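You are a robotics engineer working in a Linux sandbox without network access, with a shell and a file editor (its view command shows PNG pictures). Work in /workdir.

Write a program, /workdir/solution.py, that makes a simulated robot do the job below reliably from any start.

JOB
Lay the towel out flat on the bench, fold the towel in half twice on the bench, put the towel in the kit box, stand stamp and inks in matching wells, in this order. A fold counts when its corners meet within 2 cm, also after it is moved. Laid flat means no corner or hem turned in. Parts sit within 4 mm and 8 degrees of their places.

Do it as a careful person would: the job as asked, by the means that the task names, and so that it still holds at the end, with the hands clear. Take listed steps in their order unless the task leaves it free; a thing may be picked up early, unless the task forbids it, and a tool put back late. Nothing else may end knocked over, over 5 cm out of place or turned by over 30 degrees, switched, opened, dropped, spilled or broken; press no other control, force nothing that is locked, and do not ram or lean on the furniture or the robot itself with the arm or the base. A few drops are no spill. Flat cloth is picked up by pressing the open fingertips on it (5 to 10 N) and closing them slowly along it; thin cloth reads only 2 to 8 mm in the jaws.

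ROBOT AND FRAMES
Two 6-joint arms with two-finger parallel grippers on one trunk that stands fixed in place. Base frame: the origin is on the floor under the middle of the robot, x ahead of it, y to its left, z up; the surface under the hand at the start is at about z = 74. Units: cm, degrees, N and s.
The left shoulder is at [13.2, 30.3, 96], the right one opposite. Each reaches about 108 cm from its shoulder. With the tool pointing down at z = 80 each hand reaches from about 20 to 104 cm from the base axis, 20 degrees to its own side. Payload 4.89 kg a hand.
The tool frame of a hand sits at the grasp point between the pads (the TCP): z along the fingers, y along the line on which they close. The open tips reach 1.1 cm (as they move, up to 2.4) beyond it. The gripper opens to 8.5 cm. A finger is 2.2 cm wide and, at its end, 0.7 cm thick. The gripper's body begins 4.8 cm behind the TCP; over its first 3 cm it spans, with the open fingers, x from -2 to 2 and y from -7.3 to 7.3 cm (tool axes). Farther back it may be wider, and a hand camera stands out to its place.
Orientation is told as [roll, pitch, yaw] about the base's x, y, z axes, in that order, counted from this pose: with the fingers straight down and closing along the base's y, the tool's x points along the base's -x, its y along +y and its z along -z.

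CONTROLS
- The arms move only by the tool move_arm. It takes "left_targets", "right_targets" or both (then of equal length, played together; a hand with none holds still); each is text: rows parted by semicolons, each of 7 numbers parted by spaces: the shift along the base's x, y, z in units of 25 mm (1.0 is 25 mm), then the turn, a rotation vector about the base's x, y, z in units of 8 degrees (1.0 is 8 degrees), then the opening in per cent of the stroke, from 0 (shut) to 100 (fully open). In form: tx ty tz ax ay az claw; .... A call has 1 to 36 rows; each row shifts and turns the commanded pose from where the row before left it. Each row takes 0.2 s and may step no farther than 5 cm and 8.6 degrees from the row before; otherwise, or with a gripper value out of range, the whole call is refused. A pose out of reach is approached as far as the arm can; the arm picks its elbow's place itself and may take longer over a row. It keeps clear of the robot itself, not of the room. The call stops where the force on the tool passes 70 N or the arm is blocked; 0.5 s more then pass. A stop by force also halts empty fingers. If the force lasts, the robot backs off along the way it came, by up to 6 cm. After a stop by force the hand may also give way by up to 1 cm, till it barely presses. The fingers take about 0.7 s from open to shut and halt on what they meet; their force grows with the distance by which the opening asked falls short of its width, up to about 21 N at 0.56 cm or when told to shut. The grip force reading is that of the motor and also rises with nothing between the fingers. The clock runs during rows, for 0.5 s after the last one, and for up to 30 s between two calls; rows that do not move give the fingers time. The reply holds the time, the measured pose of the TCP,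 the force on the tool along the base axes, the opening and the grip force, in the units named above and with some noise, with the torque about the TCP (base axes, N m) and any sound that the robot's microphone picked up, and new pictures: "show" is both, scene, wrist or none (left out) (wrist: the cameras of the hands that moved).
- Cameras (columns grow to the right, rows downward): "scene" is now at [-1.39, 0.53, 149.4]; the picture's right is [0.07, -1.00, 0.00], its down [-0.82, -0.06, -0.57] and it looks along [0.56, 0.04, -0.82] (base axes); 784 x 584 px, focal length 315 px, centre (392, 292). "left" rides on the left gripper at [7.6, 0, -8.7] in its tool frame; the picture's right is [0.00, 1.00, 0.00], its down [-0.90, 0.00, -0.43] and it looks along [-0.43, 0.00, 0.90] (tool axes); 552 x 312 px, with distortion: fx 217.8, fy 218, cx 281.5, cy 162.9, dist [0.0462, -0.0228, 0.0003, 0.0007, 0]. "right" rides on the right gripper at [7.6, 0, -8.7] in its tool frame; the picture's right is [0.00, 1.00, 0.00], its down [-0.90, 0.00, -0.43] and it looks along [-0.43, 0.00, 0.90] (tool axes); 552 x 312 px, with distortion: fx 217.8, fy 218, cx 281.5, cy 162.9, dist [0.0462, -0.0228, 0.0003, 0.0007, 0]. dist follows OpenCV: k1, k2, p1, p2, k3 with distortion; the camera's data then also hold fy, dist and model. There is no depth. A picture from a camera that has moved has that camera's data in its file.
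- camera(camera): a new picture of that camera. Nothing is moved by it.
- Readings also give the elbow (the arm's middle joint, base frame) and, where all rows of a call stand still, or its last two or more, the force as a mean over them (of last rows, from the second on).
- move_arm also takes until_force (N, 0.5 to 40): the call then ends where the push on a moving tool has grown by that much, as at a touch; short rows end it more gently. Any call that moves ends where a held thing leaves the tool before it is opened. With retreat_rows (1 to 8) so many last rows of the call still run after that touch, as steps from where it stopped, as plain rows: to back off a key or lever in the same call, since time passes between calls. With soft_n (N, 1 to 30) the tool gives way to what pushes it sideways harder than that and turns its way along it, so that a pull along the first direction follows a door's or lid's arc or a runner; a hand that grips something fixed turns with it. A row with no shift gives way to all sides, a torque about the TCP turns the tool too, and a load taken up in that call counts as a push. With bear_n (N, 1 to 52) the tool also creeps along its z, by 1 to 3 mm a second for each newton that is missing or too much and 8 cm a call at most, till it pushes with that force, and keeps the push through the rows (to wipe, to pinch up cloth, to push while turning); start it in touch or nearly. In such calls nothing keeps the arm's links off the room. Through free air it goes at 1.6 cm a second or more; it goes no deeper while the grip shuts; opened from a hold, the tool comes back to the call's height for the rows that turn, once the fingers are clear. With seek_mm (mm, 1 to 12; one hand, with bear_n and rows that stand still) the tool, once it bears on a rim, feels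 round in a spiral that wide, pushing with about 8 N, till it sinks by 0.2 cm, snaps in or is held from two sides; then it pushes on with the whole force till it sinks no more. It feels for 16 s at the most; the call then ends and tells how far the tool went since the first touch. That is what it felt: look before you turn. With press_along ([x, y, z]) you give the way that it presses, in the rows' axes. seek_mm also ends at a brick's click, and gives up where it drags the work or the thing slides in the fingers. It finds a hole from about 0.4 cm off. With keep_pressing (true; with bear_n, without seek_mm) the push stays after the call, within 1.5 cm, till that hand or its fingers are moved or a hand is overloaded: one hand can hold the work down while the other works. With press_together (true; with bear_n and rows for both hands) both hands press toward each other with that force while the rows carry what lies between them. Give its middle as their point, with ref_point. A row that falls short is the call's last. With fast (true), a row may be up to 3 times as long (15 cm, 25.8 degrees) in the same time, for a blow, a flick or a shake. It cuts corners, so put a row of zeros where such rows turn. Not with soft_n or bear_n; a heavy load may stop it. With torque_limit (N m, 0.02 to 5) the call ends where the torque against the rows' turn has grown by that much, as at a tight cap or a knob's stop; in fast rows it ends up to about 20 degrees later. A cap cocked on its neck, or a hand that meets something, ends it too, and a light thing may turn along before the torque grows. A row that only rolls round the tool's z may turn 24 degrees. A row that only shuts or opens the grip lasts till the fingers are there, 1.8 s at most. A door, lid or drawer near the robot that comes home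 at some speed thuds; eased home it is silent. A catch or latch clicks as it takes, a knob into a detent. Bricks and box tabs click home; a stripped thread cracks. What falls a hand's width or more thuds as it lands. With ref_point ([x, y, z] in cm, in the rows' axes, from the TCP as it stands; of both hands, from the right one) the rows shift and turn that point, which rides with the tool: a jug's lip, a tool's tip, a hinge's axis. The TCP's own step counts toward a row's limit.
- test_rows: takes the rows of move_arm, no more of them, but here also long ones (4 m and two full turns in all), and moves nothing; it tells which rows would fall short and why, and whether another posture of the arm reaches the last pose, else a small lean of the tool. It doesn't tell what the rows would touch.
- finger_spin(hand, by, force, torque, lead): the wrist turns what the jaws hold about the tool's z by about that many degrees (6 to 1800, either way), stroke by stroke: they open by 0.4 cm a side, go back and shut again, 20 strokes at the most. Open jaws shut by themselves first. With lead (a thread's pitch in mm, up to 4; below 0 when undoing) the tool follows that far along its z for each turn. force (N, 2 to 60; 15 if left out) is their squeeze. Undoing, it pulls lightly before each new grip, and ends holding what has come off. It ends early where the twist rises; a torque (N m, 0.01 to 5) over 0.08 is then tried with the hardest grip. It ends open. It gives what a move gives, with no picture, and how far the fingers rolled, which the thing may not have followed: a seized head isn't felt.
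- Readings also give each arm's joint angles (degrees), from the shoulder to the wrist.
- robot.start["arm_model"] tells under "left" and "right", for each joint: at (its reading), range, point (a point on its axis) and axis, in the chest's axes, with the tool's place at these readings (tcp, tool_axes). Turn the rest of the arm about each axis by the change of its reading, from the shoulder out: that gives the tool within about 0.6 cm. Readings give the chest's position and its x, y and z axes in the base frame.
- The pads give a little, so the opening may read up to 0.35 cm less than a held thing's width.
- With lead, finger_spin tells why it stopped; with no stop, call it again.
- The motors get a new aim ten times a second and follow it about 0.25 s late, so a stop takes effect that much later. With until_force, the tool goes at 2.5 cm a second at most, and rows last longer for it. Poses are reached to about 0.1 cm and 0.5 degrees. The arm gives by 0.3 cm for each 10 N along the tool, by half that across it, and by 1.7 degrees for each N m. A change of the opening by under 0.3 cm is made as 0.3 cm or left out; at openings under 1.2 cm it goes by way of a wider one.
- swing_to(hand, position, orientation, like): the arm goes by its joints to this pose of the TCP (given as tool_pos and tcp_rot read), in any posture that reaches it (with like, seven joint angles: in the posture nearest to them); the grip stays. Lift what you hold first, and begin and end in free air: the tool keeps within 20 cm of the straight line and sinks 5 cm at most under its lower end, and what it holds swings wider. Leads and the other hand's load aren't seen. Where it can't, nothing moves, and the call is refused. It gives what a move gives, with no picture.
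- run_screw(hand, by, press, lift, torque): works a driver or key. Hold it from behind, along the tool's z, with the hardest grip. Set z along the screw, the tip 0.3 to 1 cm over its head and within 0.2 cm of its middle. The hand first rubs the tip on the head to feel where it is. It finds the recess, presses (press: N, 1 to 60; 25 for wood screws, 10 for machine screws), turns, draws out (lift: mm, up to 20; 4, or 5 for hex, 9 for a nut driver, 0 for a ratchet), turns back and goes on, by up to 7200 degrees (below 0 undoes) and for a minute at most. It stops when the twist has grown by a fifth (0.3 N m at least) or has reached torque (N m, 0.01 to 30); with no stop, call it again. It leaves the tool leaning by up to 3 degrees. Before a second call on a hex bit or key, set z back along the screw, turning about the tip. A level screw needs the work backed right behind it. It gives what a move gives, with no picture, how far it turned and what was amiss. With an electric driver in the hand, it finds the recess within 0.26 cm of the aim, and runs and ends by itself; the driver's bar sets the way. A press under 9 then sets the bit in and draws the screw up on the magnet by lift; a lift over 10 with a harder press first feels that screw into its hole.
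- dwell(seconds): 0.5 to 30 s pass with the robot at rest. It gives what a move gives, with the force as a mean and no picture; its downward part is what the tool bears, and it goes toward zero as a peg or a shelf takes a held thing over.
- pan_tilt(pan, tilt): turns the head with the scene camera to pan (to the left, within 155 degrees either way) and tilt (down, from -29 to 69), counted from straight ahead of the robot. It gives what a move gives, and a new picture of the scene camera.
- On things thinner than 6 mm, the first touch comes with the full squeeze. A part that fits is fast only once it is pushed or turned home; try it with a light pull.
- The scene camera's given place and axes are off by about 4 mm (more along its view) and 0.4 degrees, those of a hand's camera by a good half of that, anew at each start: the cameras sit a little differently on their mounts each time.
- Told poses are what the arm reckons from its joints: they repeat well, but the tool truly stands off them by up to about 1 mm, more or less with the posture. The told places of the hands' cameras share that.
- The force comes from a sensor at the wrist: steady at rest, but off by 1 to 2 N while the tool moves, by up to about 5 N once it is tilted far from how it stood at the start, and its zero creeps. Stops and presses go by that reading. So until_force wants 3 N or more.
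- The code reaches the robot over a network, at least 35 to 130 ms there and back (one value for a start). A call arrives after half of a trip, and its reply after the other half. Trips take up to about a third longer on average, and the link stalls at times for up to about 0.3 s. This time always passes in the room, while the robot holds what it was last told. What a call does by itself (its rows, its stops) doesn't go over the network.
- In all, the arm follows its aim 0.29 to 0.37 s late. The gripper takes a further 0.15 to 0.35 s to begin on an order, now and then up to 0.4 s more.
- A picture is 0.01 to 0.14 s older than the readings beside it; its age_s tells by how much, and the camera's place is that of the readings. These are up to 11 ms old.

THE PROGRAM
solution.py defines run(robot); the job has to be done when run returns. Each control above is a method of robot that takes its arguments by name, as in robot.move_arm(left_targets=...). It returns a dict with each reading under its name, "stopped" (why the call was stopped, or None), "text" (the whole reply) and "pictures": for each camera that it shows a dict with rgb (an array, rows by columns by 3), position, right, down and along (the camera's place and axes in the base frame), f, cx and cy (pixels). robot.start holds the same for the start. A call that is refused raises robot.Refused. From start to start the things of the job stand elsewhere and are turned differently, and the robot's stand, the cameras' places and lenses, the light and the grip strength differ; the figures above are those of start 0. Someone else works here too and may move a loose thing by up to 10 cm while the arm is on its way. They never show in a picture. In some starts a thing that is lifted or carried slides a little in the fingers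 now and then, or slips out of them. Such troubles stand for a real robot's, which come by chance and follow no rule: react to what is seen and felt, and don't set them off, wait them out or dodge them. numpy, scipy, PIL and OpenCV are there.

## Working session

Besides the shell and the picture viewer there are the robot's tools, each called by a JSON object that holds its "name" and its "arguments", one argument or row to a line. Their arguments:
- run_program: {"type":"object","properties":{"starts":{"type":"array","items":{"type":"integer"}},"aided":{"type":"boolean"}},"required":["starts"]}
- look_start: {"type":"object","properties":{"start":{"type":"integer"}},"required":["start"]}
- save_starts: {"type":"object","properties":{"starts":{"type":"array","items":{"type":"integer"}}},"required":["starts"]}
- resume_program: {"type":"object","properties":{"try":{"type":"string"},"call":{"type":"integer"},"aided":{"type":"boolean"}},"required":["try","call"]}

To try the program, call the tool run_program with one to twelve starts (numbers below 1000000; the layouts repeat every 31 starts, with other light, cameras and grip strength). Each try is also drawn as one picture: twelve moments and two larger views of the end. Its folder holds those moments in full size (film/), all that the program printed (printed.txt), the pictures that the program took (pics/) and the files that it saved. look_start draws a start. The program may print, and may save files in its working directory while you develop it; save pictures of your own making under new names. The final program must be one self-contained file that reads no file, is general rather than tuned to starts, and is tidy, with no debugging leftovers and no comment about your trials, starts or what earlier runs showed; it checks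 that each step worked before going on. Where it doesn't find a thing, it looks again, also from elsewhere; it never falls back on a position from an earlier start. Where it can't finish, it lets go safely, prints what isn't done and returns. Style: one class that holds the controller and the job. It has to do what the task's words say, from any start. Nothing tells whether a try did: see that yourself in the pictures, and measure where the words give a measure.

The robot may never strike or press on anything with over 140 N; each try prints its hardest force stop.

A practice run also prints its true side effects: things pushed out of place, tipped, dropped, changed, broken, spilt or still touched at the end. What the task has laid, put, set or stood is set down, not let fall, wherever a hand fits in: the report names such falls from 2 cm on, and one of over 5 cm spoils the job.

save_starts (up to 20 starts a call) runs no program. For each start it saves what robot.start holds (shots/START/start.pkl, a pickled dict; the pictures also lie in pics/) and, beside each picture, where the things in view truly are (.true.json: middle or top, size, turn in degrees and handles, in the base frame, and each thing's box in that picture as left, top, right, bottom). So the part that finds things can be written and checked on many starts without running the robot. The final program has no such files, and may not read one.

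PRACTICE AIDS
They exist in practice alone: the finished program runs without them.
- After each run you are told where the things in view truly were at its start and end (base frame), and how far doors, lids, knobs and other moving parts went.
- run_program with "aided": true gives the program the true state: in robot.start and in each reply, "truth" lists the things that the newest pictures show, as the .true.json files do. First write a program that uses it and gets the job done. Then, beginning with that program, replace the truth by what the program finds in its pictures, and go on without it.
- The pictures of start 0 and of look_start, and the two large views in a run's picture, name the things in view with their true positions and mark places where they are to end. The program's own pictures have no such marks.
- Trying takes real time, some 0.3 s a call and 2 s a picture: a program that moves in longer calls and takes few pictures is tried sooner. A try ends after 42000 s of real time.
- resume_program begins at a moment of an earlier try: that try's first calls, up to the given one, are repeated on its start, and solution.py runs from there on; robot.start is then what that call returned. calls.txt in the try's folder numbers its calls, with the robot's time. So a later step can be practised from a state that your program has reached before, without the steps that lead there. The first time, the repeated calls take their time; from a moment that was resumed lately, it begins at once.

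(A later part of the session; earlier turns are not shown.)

```bash
cd /workdir && cat dev/v.py && cat dev/gaps.py && cat dev/z.py && cat dev/harness.py
```

```text
LAX=2.8; FLAT_BY=330; BAD=5; HEM_INSET=1.8; HEM_LEAN=0; CREASE_BITES[4]=2.3
UP=np.array([0,0,1.]); X3=lambda v:np.append(v[:2],0.)
def L_(j,tag,pic=True):
    if pic: j.picture('scene')
    k=C_(j)[j.order]; D=k[:,None]-k[None]
    log('>> K',tag,j.n,'BO',r1(k[0]-[0,0,74.1]),'rel',str(r1(k[1:]-k[0])).replace(' ',''),'| %.1f/%.1f'%(np.linalg.norm(D[...,:2],axis=2).max(),np.linalg.norm(D,axis=2).max()),'top %.1f'%(j.truth['towel']['top_z']-74),j.truth['towel']['lies_open'],'w',*[j.width(h) for h in HANDS])
    return np.linalg.norm(D[...,:2],axis=2).max()
def see(j,tag):
    s=j.find_towel(36); return L_(j,tag)
def _flight(j,c,b,t):
    L=KitJob.flight(j,c,b,t)
    if c.layers==1 and MODE in 'bc': L[:,4]=0
    return L
Dev.flight=_flight
def stand(j,hands,way):
    j.settle({h:j.pose(h) for h in hands}); j.stroke(dict.fromkeys(hands,way),4.5,8,(4,4,1)); j.lift(hands,5,step=1.5); [j.picture(h) for h in hands]
def _release(j,op):
    j.ends={h:j.pose(h) for h in HANDS}
    if j.phase!='f1' or MODE not in 'bc': return KitJob.release_ridge(j,op)
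    stand(j,HANDS,j.toward(j.plan.berth.heading)); j.move({h:[j.aside(h,j.pose(h))] for h in HANDS})
Dev.release_ridge=_release
def sweep(j,poses,way,op,th):
    roll=j.roll_over(th,op); poses={h:p+[*op/2*way,0,0,*-roll*way] for h,p in poses.items()}
    j.go({h:[j.shifted(p,z=77.5)] for h,p in poses.items()},opening=op); j.settle(poses); [j.picture(h) for h in poses]
    j.stroke(dict.fromkeys(poses,way),0.,10,(4,9,3),th); [j.picture(h) for h in poses]; log('>> SWEPT',j.n,*[j.width(h) for h in poses])
Dev.pinch_crease=lambda j,poses,c:sweep(j,poses,j.toward(c.heading),4.6,.4)
def _bay(j):
    return [SimpleNamespace(end=j.box.bay+7.3*w,heading=j.heading(w),floor=TRAY_Z,profile=OVER_WALL[s:],trouble=6.*s+3*(w[1]>0)) for s in(0,1) for w in(-j.box.across,j.box.across)]
Dev.berths_in_bay=_bay
def wipe(j,C,u,v):
    h='left'; j.park('right'); sg=np.sign(j.leftward(u)@v); total=sg*(90 if MODE=='b' else 180)
    out=j.unit(u-v) if MODE=='b' else -v
    P=C+23.65*u-3.*out if MODE=='b' else j.ends[h][:2]
    a,b=(P-C)@u,(P-C)@v; r=np.hypot(a,b); be=np.degrees(np.arctan2(b,a)); Q=C-a*u+b*v
    p0=min((j.unwound(h,j.at(P,74,j.heading(out)+t)) for t in(90,-90)),key=lambda p:max(abs(j.posture(h,p).twist),abs(p[3]+total-j.posture(h,j.at(Q,74,0)).bearing)))
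    j.travel({h:j.shifted(p0,2*out,80)},opening=4.); sweep(j,{h:p0},out,4.,.2)
    path=[]
    for s in np.linspace(0,1,25):
        al=be+s*(180-2*be); e=min(ELEV,al-be+7,180-be-al+5); R=r-SLACK*min(1,(1-s)*4)
        rad=np.cos(np.radians(al))*u+np.sin(np.radians(al))*v; e_=np.radians(e)
        path.append(j.at(C+R*np.cos(e_)*rad,74+R*np.sin(e_),p0[3]+s*total,(MODE=='c')*.65*max(e-7,0)*rad))
    for i in range(4):
        j.carry({h:path[6*i+(i>0):6*i+7]},step=1.6,ease=3); L_(j,'w%d'%i)
    j.picture(h); j.set_jaws([h],2.2); j.lift([h],6,step=1.5); j.picture(h); j.towel_near=C-12*u+8*v
    if see(j,'f2.see')>9: return
    c=j.crease_at(C-11.8*u+8.6*v,j.heading(-v),17.2,23.6,4); j.find_box(); j.lift_and_lay(c,j.pinch_crease); see(j,'bx.see')
def framed(j,h,tip,way,n,psi,sgn):
    g,p=np.radians(36),np.radians(psi); way,n=X3(way),X3(n); down=-UP*np.cos(p)-way*np.sin(p); nor=way*np.cos(p)-UP*np.sin(p)
    X=sgn*(n*np.cos(g)+down*np.sin(g)); d=down*np.cos(g)-n*np.sin(g); Z=-(d*np.cos(p)+nor*np.sin(p))
    return j.unwound(h,j.pose_of(np.array(tip),Rotation.from_matrix(np.c_[X,np.cross(Z,X),Z])))
def land(j,h,end,way,floor,prof,sgn):
    n=j.leftward(way); P=[framed(j,h,[*end-b*way,floor+z],way,n,psi,sgn) for b,z,psi in prof]
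    j.carry({h:[j.shifted(P[0],z=max(P[0][2],j.pose(h)[2])),P[0]]},step=1.6,ease=6); L_(j,'over')
    j.carry({h:P[1:3]},step=1.6,ease=3); L_(j,'half'); j.carry({h:P[3:]},step=1.6,ease=3); j.towel_near=end-11*way
def cone(j,C,u,v,crease):
    hold=next(H for H in j.holds_on(crease) if abs(min(H.values(),key=lambda g:g.offset).pose[3])<60)
    h=min(hold,key=lambda k:hold[k].offset); o=OTHER[h]; S={k:hold[k].pose for k in((h,o) if MODE=='h' else(h,))}
    if MODE=='h': j.travel({k:j.aside(k,p) for k,p in S.items()},opening=4.6)
    else: j.park(o); S[h]=j.leaned(h,j.at(S[h],75,S[h][3])); j.travel({h:j.shifted(S[h],z=81)})
    j.opening.update({h:6.1,o:3.0}); j.go({k:[j.shifted(p,z=81),j.shifted(p,z=76.5)] for k,p in S.items()}); j.settle(S); j.stroke(dict.fromkeys(S,np.zeros(2)),0.,10,(4,10,3))
    piv=np.array([*S[h][:2],75.]); ax=np.cross(X3(v),-UP); paths={k:[] for k in S}
    for z,g in((2,0),(7,14),(13,30),(20,36),(29,36)):
        T=Rotation.from_rotvec(g*ax,degrees=True)
        for k,p in S.items(): paths[k].append(j.pose_of(piv+z*UP+(MODE=='o')*g/7*X3(v)-(MODE=='h')*g/8*X3(v)+T.apply(j.shifted(p,z=75)[:3]-piv),T*j.turn_of(p)))
    j.go({k:p[:3] for k,p in paths.items()},step=1.5,ease=3); L_(j,'up'); j.move({k:p[3:] for k,p in paths.items()},step=1.6,ease=3); L_(j,'hang')
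    if MODE=='h':
        j.set_jaws([o],3.); p=j.pose(o); j.move({o:[p-[*4*j.fingers_of(p),0,0,0],j.shifted(p,[-2,SIDE[o]*25],p[2]+4)]},step=2.); j.park(o); L_(j,'alone')
    sgn=np.sign(j.turn_of(S[h]).apply([1,0,0])[:2]@v); out,brink=j.bench.edges[2]; way=-out; d=26.
    end=np.array([-brink+d+4,j.box.centre[1]+14.5+20])
    land(j,h,end,way,74,[(d+8,d+3,0),(d+7,.45*d,0),(.6*d+3,.37*d,40),(.25*d+3,3,75),(0,1.5,90)],sgn)
    p=j.pose(h); w=j.toward(j.heading(way)+36); stand(j,[h],w)
    if see(j,'f2.see')>9: return
    j.find_box(); j.travel({h:j.shifted(p,2.6*w,81)},opening=5.2); sweep(j,{h:p},w,5.2,.4); n=j.leftward(way)
    j.carry({h:[framed(j,h,[*end-b*way,74+z],way,n,psi,sgn) for b,z,psi in((0,3,85),(2,9,45),(8,18,10),(14,d+7,0))]},step=1.6,ease=3); L_(j,'bx.hang')
    way=j.toward(-36); end=j.box.bay+[12.6-3,-9.4+2.2]
    land(j,h,end,way,74.5,[(d+8,d+5,0),(d+7,d+1.5,0),(d,d-1.5,0),(.2*d,.36*d,40),(0,1.5,90)],sgn)
    j.set_jaws([h],4.); j.lift([h],8,step=1.5); see(j,'bx.see')
def second(j,crease):
    k=C_(j); left=k[:,1]>k[:,1].mean(); j.order=[int(np.argmax((j.inner==i)&(left==b))) for i,b in((1,0),(0,0),(0,1),(1,1))]
    u=j.unit(k[left,:2].mean(0)-k[~left,:2].mean(0)); v=j.leftward(u); v*=np.sign(v@j.toward(crease.heading+90)); C=k[:,:2].mean(0)-17.0*v; j.phase='f2'; L_(j,'start')
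    wipe(j,C,u,v) if MODE in 'bc' else cone(j,C,u,v,crease)
def folds(j,shape):
    global DABS
    j.call('pan_tilt',pan=j.heading(j.site.centre+j.box.centre),tilt=48.)
    if MODE in 'bc': DABS=DABS[4:] if MODE=='b' else []
    second(j,j.fold_lengthwise(shape))
SLACK=1.
VARS=[('','MODE,ELEV="%s",%s'%x) for x in(('b',42),('b',54),('c',42),('c',54),('b',32),('c',34),('b',66),('o',0),('o',0),('h',0),('h',0),('h',0))]
KEYS=[[-0.96, -0.54, 149.96], [-1.06, 1.16, 149.91], [-0.72, 0.23, 150.26], [-0.73, 0.86, 150.2], [-0.24, 0.43, 151.09], [-0.22, 0.33, 151.11], [-0.78, -0.2, 150.17], [-0.81, -0.23, 150.13], [-0.83, 0.91, 150.18], [-0.83, 1.59, 150.33], [0.12, 0.57, 151.89], [-0.99, -2.21, 150.33]]

BAD=3.2; Dev.phase=''; ROUGH_TOLERANCE=STRIP_TOLERANCE=PAD_TOLERANCE=9; Dev.inner=None
F_=lambda v:' '.join('%4.1f'%x for x in v)
def C_(j): return np.array(j.truth['towel']['own_corners'])
def K_(j,tag):
    if 'towel' not in j.truth: return
    k=C_(j); p=j.plan; c=p.crease
    if j.phase=='f1':
        w=j.toward(p.berth.heading); A=np.array([[*w,0],[*j.leftward(w),0],[0,0,1]]); D=(k[::-1]-k)[j.inner]; s=str(r1(D@A.T)).replace(' ',''); D=D[None]
    else:
        k=k[j.order]; D=k[:,None]-k[None]; m=(j.pose('left')+j.pose('right'))/2
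        if tag=='hang': u=j.unit((j.pose('left')-m)[:2]); q=np.c_[m[2]-k[:,2],abs((k[:,:2]-m[:2])@u)+8.6]
        else:
            o,w=(c.middle,j.toward(c.heading)) if tag in('pin','start') else (p.berth.end,j.toward(p.berth.heading)); q=abs((k[:,:2]-o)@np.c_[w,j.leftward(w)])+[0,8.6]
        d=q-q.mean(0); d=q-q[1:3].mean(0); s='len %s out %s at %s'%(F_(d[:,0]),F_(d[:,1]),F_(q[1:3].mean(0)))+(' z '+F_(k[:,2]-74.1) if tag!='hang' else '')
    log('>> K',j.phase+'.'+tag,j.n,s,'| %.1f/%.1f'%(np.linalg.norm(D[...,:2],axis=2).max(),np.linalg.norm(D,axis=2).max()),'| top',round(j.truth['towel']['top_z']-74,1),'w',*[j.width(h) for h in HANDS])
    if tag=='see' and np.linalg.norm(D[...,:2],axis=2).max()>BAD: j.bad=True
def around(name,pre=None,post=None):
    f=getattr(Dev,name)
    def wrapper(self,*a,**k):
        if pre: pre(self,*a)
        r=f(self,*a,**k)
        if post: post(self,r,*a)
        return r
    setattr(Dev,name,wrapper)
I_=lambda v:str(np.round(v).astype(int).tolist()).replace(' ','')
def _pick(j,p,grasp):
    c=p.crease; j.phase={1:'f1',2:'f2',4:'bx'}[c.layers]; j.plan=p; j.leg=0; H=p.holds
    log('>> PLAN '+{OVER_BRINK:'brink',OVER_WALL:'wall',WITH_SWING:'swing'}.get(p.berth.profile,'down')+' %s>%s c%.1f sense %d/%d span %.1f drop %.1f'%(r1([*c.middle,c.heading]),I_([*p.berth.end,p.berth.heading]),p.cost,p.sense,c.sense,c.span,c.drop),*[I_([H[0][h].turn,H[0][h].lean,H[-1][h].lean,H[-1][h].tilt]) for h in HANDS])
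    if 'towel' in j.truth:
        j.picture('scene'); under=(C_(j)[:,:2]-c.middle)@j.toward(c.heading)*p.sense>0
        if c.layers==1: j.inner=under
        if c.layers==2: j.order=[int(np.argmax((j.inner==i)&(under==b))) for i,b in((0,1),(1,1),(1,0),(0,0))]; K_(j,'start')
around('pick_up',_pick,lambda j,*a:j.phase!='f1' and K_(j,'pin'))
def _post(j,*a):
    if j.phase in('f2','bx') and j.leg==0: K_(j,'hang')
    j.leg=1
around('carry',None,_post)
def _seen(j,s,*a):
    j.bad=False; K_(j,'see'); b=j.box_round(s); j.keep('shape%03d'%j.n,dict(tag=j.phase,outline=s.outline,cut=s.cut,truth=j.truth.get('towel'),end=j.plan.berth.end,heading=j.plan.berth.heading))
    if b: log('>> V',j.phase,j.n,'sides',F_(b.sides),'miss',F_(b.missing),'stray %.1f'%b.stray,'area %.0f'%s.area,'cut',s.cut.sum(),*(['depth %.1f'%j.depth_in_bay(s.outline).min()] if j.phase=='bx' else []))
    if j.bad: raise RuntimeError('truly bad')
around('checked',_seen)
def folds(j,shape):
    j.call('pan_tilt',pan=j.heading(j.site.centre+j.box.centre),tilt=48.)
    j.box_towel(j.fold_across(j.fold_lengthwise(shape))); log('>> BOXED',j.n,round(j.state['time']))
@guarded
def run(j):
    P=j.robot.start['pictures']['scene']['position']; D=np.linalg.norm(np.array(KEYS)-P,axis=1); j.idx=int(D.argmin() if D.min()<.03 else abs(P[0])*100+.5); j.var=j.idx%len(VARS); log('>> VAR',j.var); exec(VARS[j.var][1],globals())
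    j.survey(); log('>> @site',j.site.centre,j.site.angle)
    try:
        j.phase=''; shape=j.lay_flat(); log('>> FLAT',j.n,'%d'%j.state['time']); folds(j,shape)
    except RuntimeError as e: log('>> ERR',j.n,str(e)[:100])
    except Late: log('>> ERR late')
class Late(Exception): pass
def _limited(self,*a):
    if not self.phase and self.state['time']>FLAT_BY: raise Late()
FLAT_BY=230
around('find_towel',_limited)
def _skew(j,s,*a):
    b=j.box_round(s); k=C_(j)
    if b: log('>> SKEW',j.n,'seen %+.1f %+.1f'%(j.gap(*b.corners[[0,2]])-58.49,j.gap(*b.corners[[1,3]])-58.49),'true %+.1f %+.1f'%(j.gap(k[0],k[2])-58.49,j.gap(k[1],k[3])-58.49),'top %.1f'%(j.truth['towel']['top_z']-74),'miss',F_(b.missing))
around('scan',None,_skew)
def _lifted(j,r,poses,way):
    if j.phase!='f2': return
    a,b=poses
    j.go({h:[j.shifted(poses[h],z=79)] for h in HANDS},step=1.); j.picture(b); log('>> LIFTED',j.n,b,j.width(b),j.width(a))
_so=Dev.smooth_out
Dev.smooth_out=lambda j,s,t:_so(j,s,max(t,LAX))
LAX=0
Dev.limit=760
FLAT_BY=450

import builtins, pickle, time, sys, traceback
np.set_printoptions(precision=1, suppress=True, linewidth=200)
def log(*a):
    with open('log.txt','a') as f: builtins.print(*a,file=f)
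def r1(v): return np.round(np.asarray(v,float),1).tolist()
class Dev(KitJob):
    def __init__(self, robot):
        super().__init__(robot); self.n=0; self.truth={}; self.t0=time.time(); self.note(robot.start,'start')
    def note(self,r,control):
        for t in r.get('truth') or []: self.truth[t['name']+('_top' if 'top' in t else '')]=t
        with open('states.pkl','ab') as f: pickle.dump((self.n,control,{k:v for k,v in self.state.items() if k not in('pictures','truth')},dict(self.truth),dict(self.mount_error)),f)
    limit=1000
    def call(self, control, **kw):
        if self.state['time']-self.robot.start['time']>self.limit: raise TimeoutError('late')
        names=[f.name for f in traceback.extract_stack()[:-1] if f.name not in('call','send','move','go','run','<module>','<dictcomp>','<listcomp>','picture','wrapper') and hasattr(self,f.name)]
        try: r=super().call(control,**kw)
        except self.robot.Refused as e:
            log('REFUSED',control,'/'.join(names),str(e)[:200]); raise
        self.n+=1; self.note(r,control); s=self.state
        hands=[h for h in HANDS if h+'_targets' in kw]
        log(f"{self.n} t{s['time']:.0f} r{time.time()-self.t0:.0f}",'/'.join(names[-3:]),kw.get('camera',''),*[f"{h[0]}{r1(self.pose(h))} F{r1(s[h+'_force'])} w{s[h+'_grip_width']}".replace(', ',',') for h in hands],(r.get('stopped') or '')[:90] if hands else '')
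        if 'seek_mm' in kw: log('   ',[l for l in r['text'].split('\n') if 'touch' in l or 'felt' in l or 'drag' in l])
        if getattr(self,'watch',None) and hands: t=self.truth[self.watch]; log('      ',t['centre'],t['yaw'],t['tilt'],self.truth['kit box']['centre'],self.truth['kit box']['yaw'],np.round(self.pose('right'),2).tolist(),s['right_torque'])
        return r
    def tw(self,tag=''):
        t=self.truth.get('towel')
        if t: log('   TOWEL',tag,str(t['own_corners']).replace(', ',','),t['lies_open'],t['top_z'])
    def keep(self,name,obj):
        pickle.dump(obj,open(name+'.pkl','wb'))
def guarded(f):
    def run(robot):
        j=Dev(robot)
        try: f(j)
        except Exception: log(traceback.format_exc()); print('EXC',traceback.format_exc().split(chr(10))[-2][-90:])
    return run
def traced(name):
    f=getattr(KitJob,name)
    def wrapper(self,*a,**k):
        self.keep('ctx%03d'%self.n,{x:v for x,v in vars(self).items() if x in('bench','box','box_home','parts','site','towel_near','mount_error','done','laid','wood_seen')}) if name in('find_towel',) else None
        n0=self.n
        try: r=f(self,*a,**k)
        except RuntimeError as e: log('>>',name,'FAILED at',self.n,str(e)[:90]); raise
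        if name in('find_towel','scan'):
            b=self.box_round(r); t=self.truth.get('towel',{})
            if b and t and r.area>1400:
                K=np.array(t['own_corners']); W=self.unit(np.roll(b.corners,-1,0)-b.corners); o=[]
                for i,c in enumerate(b.corners):
                    k=K[np.linalg.norm(K[:,:2]-c,axis=1).argmin()]; o.append(r1([(k[:2]-c)@W[i],-(k[:2]-c)@W[i-1],k[2]-74.1,b.missing[i]]))
                log('>> CORN',name,self.n,str(o).replace(' ',''))
            log('>> SEEN',self.n,'area',round(r.area/16.27),'true',t.get('lies_open'),*([b.sides,b.missing,round(b.stray,1)] if b else []),'Z',*([np.array(t['own_corners'])[:,2]-74.1,np.linalg.norm(np.diff(np.array(t['own_corners']+t['own_corners'][:1])[:,:2],axis=0),axis=1)] if t else []))
            self.draw(r,f'v{self.n:03d}')
        elif name=='pinch':
            K=np.array(self.truth['towel']['own_corners']) if 'towel' in self.truth else np.zeros((1,3)); out=[]
            for h,g in a[0].items():
                d=K-self.pose(h)[:3]; i=np.linalg.norm(d,axis=1).argmin()
                out+=[h[0],'w',self.width(h),'c%d'%i,np.array([d[i,:2]@g.out,d[i,:2]@self.leftward(g.out),d[i,2]]),'lean',round(np.hypot(*g.pose[4:6])),'sl',round(getattr(g,'slant',0)),'sw',round(self.wrap(self.heading(g.out)-self.heading(getattr(g,'tip',g).out)))]
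            log('>> pinch',self.n,*out)
        elif name in('release','put_down'): self.tw()
        if name=='iron_at': log('>> SCOOP',n0,self.n,*[f"{h[0]} {r1(f.flaw.point)} {round(self.heading(f.out))} {f.flaw.size:.1f}".replace(', ',',') for h,f in a[0].items()],'passes',None)
        if name=='spread': log('>> spread',self.n,'side',a[0]['left'].tip.hem.side,'way',a[0]['left'].tip.hem.way)
        if name=='tauten': log('>> span',round(r,1))
        if name in('trail','put_down','slide'): log('>>',name,'done',self.n)
        return r
    setattr(Dev,name,wrapper)
for name in('find_towel','pinch','release','spread','draw_out','trail','put_down','slide','iron_at','scan','tauten'): traced(name)
def _sil(self,pictures,*a):
    self.last=pictures; return KitJob.silhouette(self,pictures,*a)
def _draw(self,shape,name):
    g=self.grid_around(shape.centre,36,0.2,74.25); W=0; I=0
    for p in self.last:
        rgb,v=self.sample(p,g.points); ray=g.points-p.position; w=(v*(ray[...,2]**2/(ray**2).sum(2))**16)[...,None]; W=W+w; I=I+w*rgb
    im=np.clip(I/(W+1e-30),0,255).astype(np.uint8)[::-1,::-1,::-1].copy()
    px=lambda p:tuple(int(round(v)) for v in (len(im)-1-(np.asarray(p)[:2]-g.origin)/g.cell)[::-1])
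    for p,c in zip(shape.outline[::4],shape.cut[::4]): cv2.circle(im,px(p),0,(0,0,255) if c else (0,255,0))
    for t in self.tips_of(shape):
        if t.angle<140: cv2.putText(im,str(round(t.angle)),px(t.point+3*t.out+[-1,2]),0,.35,(0,0,160))
    for i,c in enumerate(self.truth.get('towel',{}).get('own_corners',[])): cv2.circle(im,px(c),3,(255,0,255))
    cv2.putText(im,name,(3,12),0,.45,(0,0,0)); cv2.imwrite(name+'.png',im)
Dev.silhouette=_sil; Dev.draw=_draw
def resumed(f):
    """for resume_program: finds the earlier try by its start state and restores the job's memory"""
    def run(robot):
        import zlib,base64
        saved=pickle.loads(zlib.decompress(base64.b64decode(SAVED)))
        key=min(saved,key=lambda k:abs(saved[k][0]['time']-robot.start['time'])*0.05+np.linalg.norm(np.subtract(saved[k][0]['left_tool_pos'],robot.start['left_tool_pos']))+np.linalg.norm(np.subtract(saved[k][0]['right_tool_pos'],robot.start['right_tool_pos'])))
        st,ctx=saved[key]
        robot.start.setdefault('arm_model',st['arm_model'])
        for k,v in st.items(): robot.start.setdefault(k,v)
        j=Dev(robot); vars(j).update(ctx); j.key=key; j.box_home=ctx.get('box_home',j.box.centre); log('>> resumed',key)
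        j.bench.grid=j.grid(ROOM,0.5,BENCH_Z); j.bench.inside=np.minimum(np.float32(j.bench.inside),j.bench.grid.points[...,0]-20); j.bench.clear=np.float32(j.bench.clear)
        for h in HANDS:
            if j.width(h)<1: j.opening[h]=0.0
        try: f(j)
        except Exception: log(traceback.format_exc()); print('EXC',traceback.format_exc().split(chr(10))[-2][-90:])
    return run
def gaps(j,tag):
    if 'towel' not in j.truth: return
    K=np.array(j.truth['towel']['own_corners']); d=lambda a,b:round(float(np.linalg.norm(K[a]-K[b])),1)
    A=np.array([[*j.site.ahead,0],[*j.site.left,0],[0,0,1]]); low=K[:,2].argmin()
    log('>> GAP',tag,j.n,'03/12',d(0,3),d(1,2),*(['01/23',d(0,1),d(2,3),'02/13',d(0,2),d(1,3),str(r1((K-[*K[low,:2],74.1])@A.T)).replace(' ','')] if d(0,1)<25 else [r1(A@(K[0]-K[3])),r1(A@(K[1]-K[2]))]),'top',round(j.truth['towel']['top_z']-74,1))
```

```bash
cd /workdir && cat src/10_arm.py
```

```text
    # ------------------------------------------------------------------ arm model

    def measure_arm(self, model):
        """Link lengths and offsets of one arm, from the robot's own description."""
        points = np.array(model["point"]) + self.state["chest position"]
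        normal = np.array(model["axis"][1])
        base, shoulder, _, elbow, wrist, _, flange = points

        def in_plane(vector):
            return np.linalg.norm(vector - normal * (vector @ normal))

        tcp = np.array(model["tcp"]) + self.state["chest position"]
        knuckle = (flange - wrist) @ model["axis"][5]
        return SimpleNamespace(
            base=base, upper=in_plane(elbow - shoulder), fore=in_plane(wrist - elbow),
            offset=(points[5] - base) @ normal, knuckle=abs(knuckle),
            hand=abs((tcp - wrist) @ model["axis"][6]) + TIP)

    @staticmethod
    def turn_of(pose):
        lean = Rotation.from_rotvec([pose[5], -pose[4], 0.0], degrees=True)
        return lean * Rotation.from_euler("z", pose[3], degrees=True)

    def fingers_of(self, pose):
        angle = np.radians(np.hypot(pose[4], pose[5]))
        return np.append(np.sin(angle) * self.unit(pose[4:6]), -np.cos(angle))

    def pose_of(self, tip, turn):
        fingers = turn.apply([0.0, 0.0, -1.0])
        lean = np.degrees(np.arccos(np.clip(-fingers[2], -1, 1))) * self.unit(fingers[:2])
        pose = self.at(tip, tip[2], 0.0, lean)
        pose[3] = (self.turn_of(pose).inv() * turn).as_rotvec(degrees=True)[2]
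        return pose

    def pose(self, hand):
        """The hand's present pose, with its yaw counted the way that the wrist can turn."""
        turn = Rotation.from_euler("xyz", self.state[hand + "_tcp_rot"], degrees=True)
        tip = self.state[hand + "_tool_pos"] + turn.apply([0.0, 0.0, -TIP])
        return self.unwound(hand, self.pose_of(tip, turn))

    def unwound(self, hand, pose):
        joints = self.posture(hand, pose)
        about = joints.bearing + joints.twist
        return self.at(pose, pose[2], about + self.wrap(pose[3] - about), pose[4:6])

    def posture(self, hand, pose):
        """Where the arm's joints are for a pose, and how much reach it has to spare."""
        arm = self.arms[hand]
        fingers = self.fingers_of(pose)
        knuckle = pose[:3] - arm.hand * fingers
        out = (knuckle - arm.base)[:2]
        skew = np.arcsin(np.clip(arm.offset / np.linalg.norm(out), -1, 1))
        bearing = self.heading(out) - np.degrees(skew)
        ahead = np.append(self.toward(bearing), 0.0)
        normal = np.append(self.toward(bearing + 90), 0.0)
        forward = self.unit(np.cross(fingers, normal))
        corner = knuckle - arm.knuckle * forward
        wrist = corner - arm.offset * normal
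        span = np.linalg.norm(wrist - arm.base)
        cosine = (arm.upper ** 2 + span ** 2 - arm.fore ** 2) / (2 * arm.upper * span)
        rise = np.arctan2(wrist[2] - arm.base[2], (wrist - arm.base) @ ahead)
        rise += np.arccos(np.clip(cosine, -1, 1))
        elbow = arm.base + arm.upper * (np.cos(rise) * ahead + [0.0, 0.0, np.sin(rise)])
        return SimpleNamespace(bearing=bearing, spare=arm.upper + arm.fore - span, elbow=elbow,
                               wrist=wrist, corner=corner, knuckle=knuckle,
                               inboard=arm.offset * normal,
                               cramped=span < 25 or (wrist - arm.base) @ ahead < 15,
                               twist=-self.heading(self.turn_of(pose).inv().apply(forward)))

    def reachable(self, hand, pose):
        return self.posture(hand, pose).spare >= 0.7

    def comfortable(self, hand, pose, spare=1.2):
        """Whether the arm takes a pose with room to spare, in its joints and from the wall."""
        joints = self.posture(hand, pose)
        return (joints.spare >= spare and abs(joints.twist) < WRIST_RANGE and not joints.cramped
                and not self.overhang(hand, pose))

    def overhang(self, hand, pose):
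        """By how much a hand is too near the bench's far edge, where a wall may stand."""
        if self.bench is None or pose[:2] @ self.bench.back < self.bench.depth - 35:
            return 0.0
        joints = self.posture(hand, pose)
        bulges = pose[:3] + self.turn_of(pose).apply([CAMERA_MOUNT, (0, 3, 8), (0, -3, 8)])
        bulges = np.vstack([bulges, joints.knuckle, joints.corner])
        return max((bulges[:, :2] @ self.bench.back).max() + 6.0 - self.bench.depth, 0.0)

    def allowed(self, hand, pose):
        """The nearest pose that is within reach and clear of the wall."""
        pose = self.leaned(hand, pose)
        excess = self.overhang(hand, pose)
        return self.shifted(pose, -excess * self.bench.back) if excess else pose

    def leaned(self, hand, pose, way=None):
        """The pose, leaning just as far as the arm needs (outward unless told), else drawn in."""
        if self.reachable(hand, pose):
            return pose
        outward = self.unit(pose[:2] - self.arms[hand].base[:2])
        way = outward if way is None else way
        along, most = pose[4:6] @ way, np.clip(MAX_LEAN + pose[2] - BENCH_Z - 2, MAX_LEAN, 76)
        room = max(np.sqrt(max(along ** 2 + most ** 2 - pose[4:6] @ pose[4:6], 0)) - along, 0)

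        def eased(amount):
            inward, lean = -max(amount - room, 0) * outward, min(amount, room) * way
            return pose + [*inward, 0, 0, *lean]

        low, high = 0.0, room + 30
        for _ in range(9):
            middle = (low + high) / 2
            low, high = (low, middle) if self.reachable(hand, eased(middle)) else (middle, high)
        return eased(high)

    def body(self, hand, pose, opening):
        """Spheres (x, y, z, radius) that cover the arm and its hand."""
        joints, base = self.posture(hand, pose), self.arms[hand].base
        turn = self.turn_of(pose)
        camera_side, closing, back = turn.apply([[-1, 0, 0], [0, 1, 0], [0, 0, 1]])
        tip, inboard = pose[:3], joints.inboard
        limbs = [(base + inboard, joints.elbow + inboard, 7.5),
                 (joints.elbow + inboard, joints.elbow, 7.5),
                 (joints.elbow, joints.wrist, 5.0),
                 (joints.wrist - 0.1 * inboard, joints.corner, 5.0),
                 (1.2 * joints.corner - 0.2 * joints.knuckle, joints.knuckle, 4.7),
                 (joints.knuckle + 2 * back, tip + 11 * back, 4.7),
                 (tip + 11.5 * back - 2.5 * camera_side, tip + 12 * back + 8 * camera_side, 3.0)]
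        for sign in (-1, 1):
            root = tip + 8 * back + sign * (2.5 + 0.3 * opening) * closing
            limbs.append((tip + back + sign * opening / 2 * closing, root, 2.2))
        spheres = []
        for start, end, radius in limbs:
            count = int(np.linalg.norm(end - start) / (0.6 * radius)) + 2
            spheres += [[*centre, radius] for centre in np.linspace(start, end, count)]
        return np.array(spheres)

    def headroom(self, pose, opening):
        """How far a hand, apart from its fingertips, stays above the bench and what is on it."""
        half = opening / 2
        stations = [(1.1, half + 1.3, 3.0), (2.0, half + 3.0, 5.0), (2.0, 6.4 + 0.22 * half, 8.5),
                    (4.3, 2.5, 11.0)]
        outline = ndimage.zoom(stations, (2.5, 1), order=1)
        points = [(a * x, b * y, z) for x, y, z in outline for a in (-1, 1) for b in (-1, 1)]
        points += [(x, y, z) for x, z in ((-5.5, 10.0), (-9.8, 11.0)) for y in (-2.4, 2.4)]
        points = pose[:3] + self.turn_of(pose).apply(points)
        return float((points[:, 2] - self.ground(points, 1.0)).min())

    def ground(self, points, radius):
        """The height of what lies under these points, or this near to them."""
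        return np.select([self.depth_in_bay(points) > radius, self.depth_in_box(points) > -radius,
                          self.clearance(points) < radius, self.on_bench(points) > -radius],
                         [TRAY_Z, TRAY_Z + BOX_DEPTH, TRAY_Z + STAMP_HEIGHT, BENCH_Z])

    def manageable(self, hand, pose, before=None):
        """Whether the arm takes a pose clear of everything, without unwinding its wrist on the way."""
        joints = self.posture(hand, pose)
        if joints.spare < 0.9 or before is not None and abs(joints.twist - self.posture(hand, before).twist) > 180:
            return False
        bulges = np.array([joints.knuckle, joints.corner, joints.wrist])
        return (joints.knuckle[0] > TRUNK_FRONT and self.comfortable(hand, pose, 0.9)
                and self.gap(joints.knuckle, self.arms[hand].base) > NEAREST_HOLD
                and (pose[2] > BENCH_Z + 15 or self.headroom(pose, 2.0) > 0.7
                     and (bulges[:, 2] - self.ground(bulges, 8.0)).min() > 9))

    def room_between(self, poses, opening=4.0):
        """The clear distance between the two arms at these poses."""
        return self.apart(*(self.body(hand, poses[hand], opening) for hand in HANDS))

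    @staticmethod
    def apart(first, second):
        distance = np.linalg.norm(first[:, None, :3] - second[None, :, :3], axis=2)
        return float((distance - first[:, None, 3] - second[None, :, 3]).min())

    def cheapest(self, options, opening):
        """Of each hand's options (a pose and a cost), the best that keep the arms apart, or None."""
        bodies = {}
        for choice in sorted(product(*options.values()), key=lambda both: sum(o.cost for o in both)):
            for hand, option in zip(options, choice):
                if id(option) not in bodies:
                    bodies[id(option)] = self.body(hand, option.pose, opening)
            if len(choice) == 1 or self.apart(*(bodies[id(option)] for option in choice)) > ARM_GAP:
                return dict(zip(options, choice))
        return None

    # ------------------------------------------------------------------ motion

    def call(self, control, **arguments):
        reply = getattr(self.robot, control)(**arguments)
        self.state.update(reply)
        return reply

    def send(self, rows, **options):
        targets = {hand + "_targets": "; ".join(" ".join(f"{value:.4f}" for value in row)
                                                for row in own) for hand, own in rows.items()}
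        return self.call("move_arm", **targets, **options)

    def rows_along(self, hand, poses):
        turns = Rotation.concatenate([self.turn_of(pose) for pose in poses])
        tcp = poses[:, :3] - TIP * turns.apply([0.0, 0.0, -1.0])
        steps = (turns[1:] * turns[:-1].inv()).as_rotvec(degrees=True)
        claw = np.full(len(steps), np.clip(100 * self.opening[hand] / STROKE, 0, 100))
        return np.column_stack([np.diff(tcp, axis=0) / 2.5, steps / 8, claw])

    def timed(self, paths, step, ease):
        """Turn waypoints into one pose a row, in step for both hands and smoothed over `ease`."""
        routes = {}
        for hand, waypoints in paths.items():
            stops = [self.pose(hand)]
            stops += [self.unwound(hand, self.allowed(hand, pose)) for pose in waypoints]
            legs = [np.linspace(a, b, 13)[1:] for a, b in zip(stops, stops[1:])]
            routes[hand] = np.array(stops[:1] + [self.allowed(hand, p) for p in np.vstack(legs)])
        effort = 1e-6
        for hand, route in routes.items():
            rows = self.rows_along(hand, route)
            effort = np.maximum(effort, np.linalg.norm(rows[:, :3], axis=1) * 2.5 / step)
            effort = np.maximum(effort, np.linalg.norm(rows[:, 3:6], axis=1))
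        clock = np.concatenate([[0.0], np.cumsum(effort)])
        ticks = np.linspace(0.0, clock[-1], int(np.ceil(clock[-1])) + 1)
        ticks = np.pad(ticks, ease - 1, mode="edge")
        window = np.ones(ease) / ease
        return {hand: np.column_stack([np.convolve(np.interp(ticks, clock, column), window, "valid")
                                       for column in route.T]) for hand, route in routes.items()}

    def move(self, paths, step=4.5, ease=2, opening=None, **options):
        """Lead each hand through its waypoints.  True if nothing stopped it and it got there."""
        if opening is not None:
            self.opening.update({hand: opening for hand in paths})
        routes = self.timed(paths, step, ease)
        for first in range(0, len(next(iter(routes.values()))) - 1, 35):
            rows = {}
            for hand, route in routes.items():
                part = route[first + 1:first + 36]
                part = part + np.outer(np.linspace(1, 0, len(part) + 1)[1:],
                                       self.pose(hand) - route[first])
                rows[hand] = self.rows_along(hand, np.vstack([self.pose(hand), part, part[-1]]))
            try:
                if self.send(rows, **options)["stopped"]:
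                    return False
            except self.robot.Refused:
                return False
        return all(np.linalg.norm(self.pose(hand)[:3] - route[-1, :3]) < 1.5
                   for hand, route in routes.items())

    def play(self, paths, counts, **options):
        """Lead each hand through its waypoints in one call, with so many rows to each."""
        clock, rows = np.cumsum([0, *counts]), {}
        for hand, path in paths.items():
            columns = [np.interp(range(clock[-1] + 1), clock, column)
                       for column in np.vstack([self.pose(hand), path]).T]
            rows[hand] = self.rows_along(hand, np.column_stack(columns))
        return self.send(rows, **options)

    def go(self, paths, **options):
        """A move that has to arrive."""
        if not self.move(paths, **options):
            raise RuntimeError(self.state["stopped"] or "a hand did not get to its place")

    def set_jaws(self, hands, opening):
        self.opening.update({hand: opening for hand in hands})
        self.send({hand: [[0, 0, 0, 0, 0, 0, 100 * opening / STROKE]] for hand in hands})

    def width(self, hand):
        return self.state[hand + "_grip_width"]

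    def risen(self, hand, z):
        """The hand's pose, upright and at least this high."""
        pose = self.pose(hand)
        return self.at(pose, max(pose[2], z), pose[3])

    def travel(self, goals, over=BENCH_Z + 12, **options):
        """Take empty hands to their goals, high enough to pass over all that is on the bench."""
        def paths():
            return {hand: [self.risen(hand, over), self.shifted(goal, z=max(goal[2], over)), goal]
                    for hand, goal in goals.items()}

        if len(goals) == 1:
            self.make_way(*paths().popitem())
        if not self.move(paths(), **options):
            if self.state["stopped"]:
                raise RuntimeError(self.state["stopped"])
            self.park(*(hand for hand in HANDS if hand not in self.holding()))
            self.go(paths(), **options)

    def make_way(self, hand, waypoints):
        """Park the idle arm, as far out as need be, if it stands in the way of the working one."""
        idle, stops = OTHER[hand], [self.pose(hand), *waypoints]
        poses = np.vstack([np.linspace(a, b, 5) for a, b in zip(stops, stops[1:])])
        swept = np.vstack([self.body(hand, self.leaned(hand, pose), STROKE) for pose in poses])

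        def room(pose):
            return min(self.apart(swept, self.body(idle, pose, STROKE)), 6)

        if room(self.pose(idle)) < 6 and idle not in self.holding():
            spots = [self.shifted(self.parked(idle), [-out / 3, SIDE[idle] * out]) for out in (0, 10, 20)]
            self.go({idle: [self.risen(idle, BENCH_Z + 14), max(spots, key=room)]})

    def parked(self, hand):
        aside = 14.0 if hand == "left" else 4.0
        return self.at(self.arms[hand].base[:2] + [42.0, aside], BENCH_Z + 26, 0.0)

    def park(self, *hands):
        self.go({hand: [self.risen(hand, BENCH_Z + 14), self.parked(hand)] for hand in hands})
```

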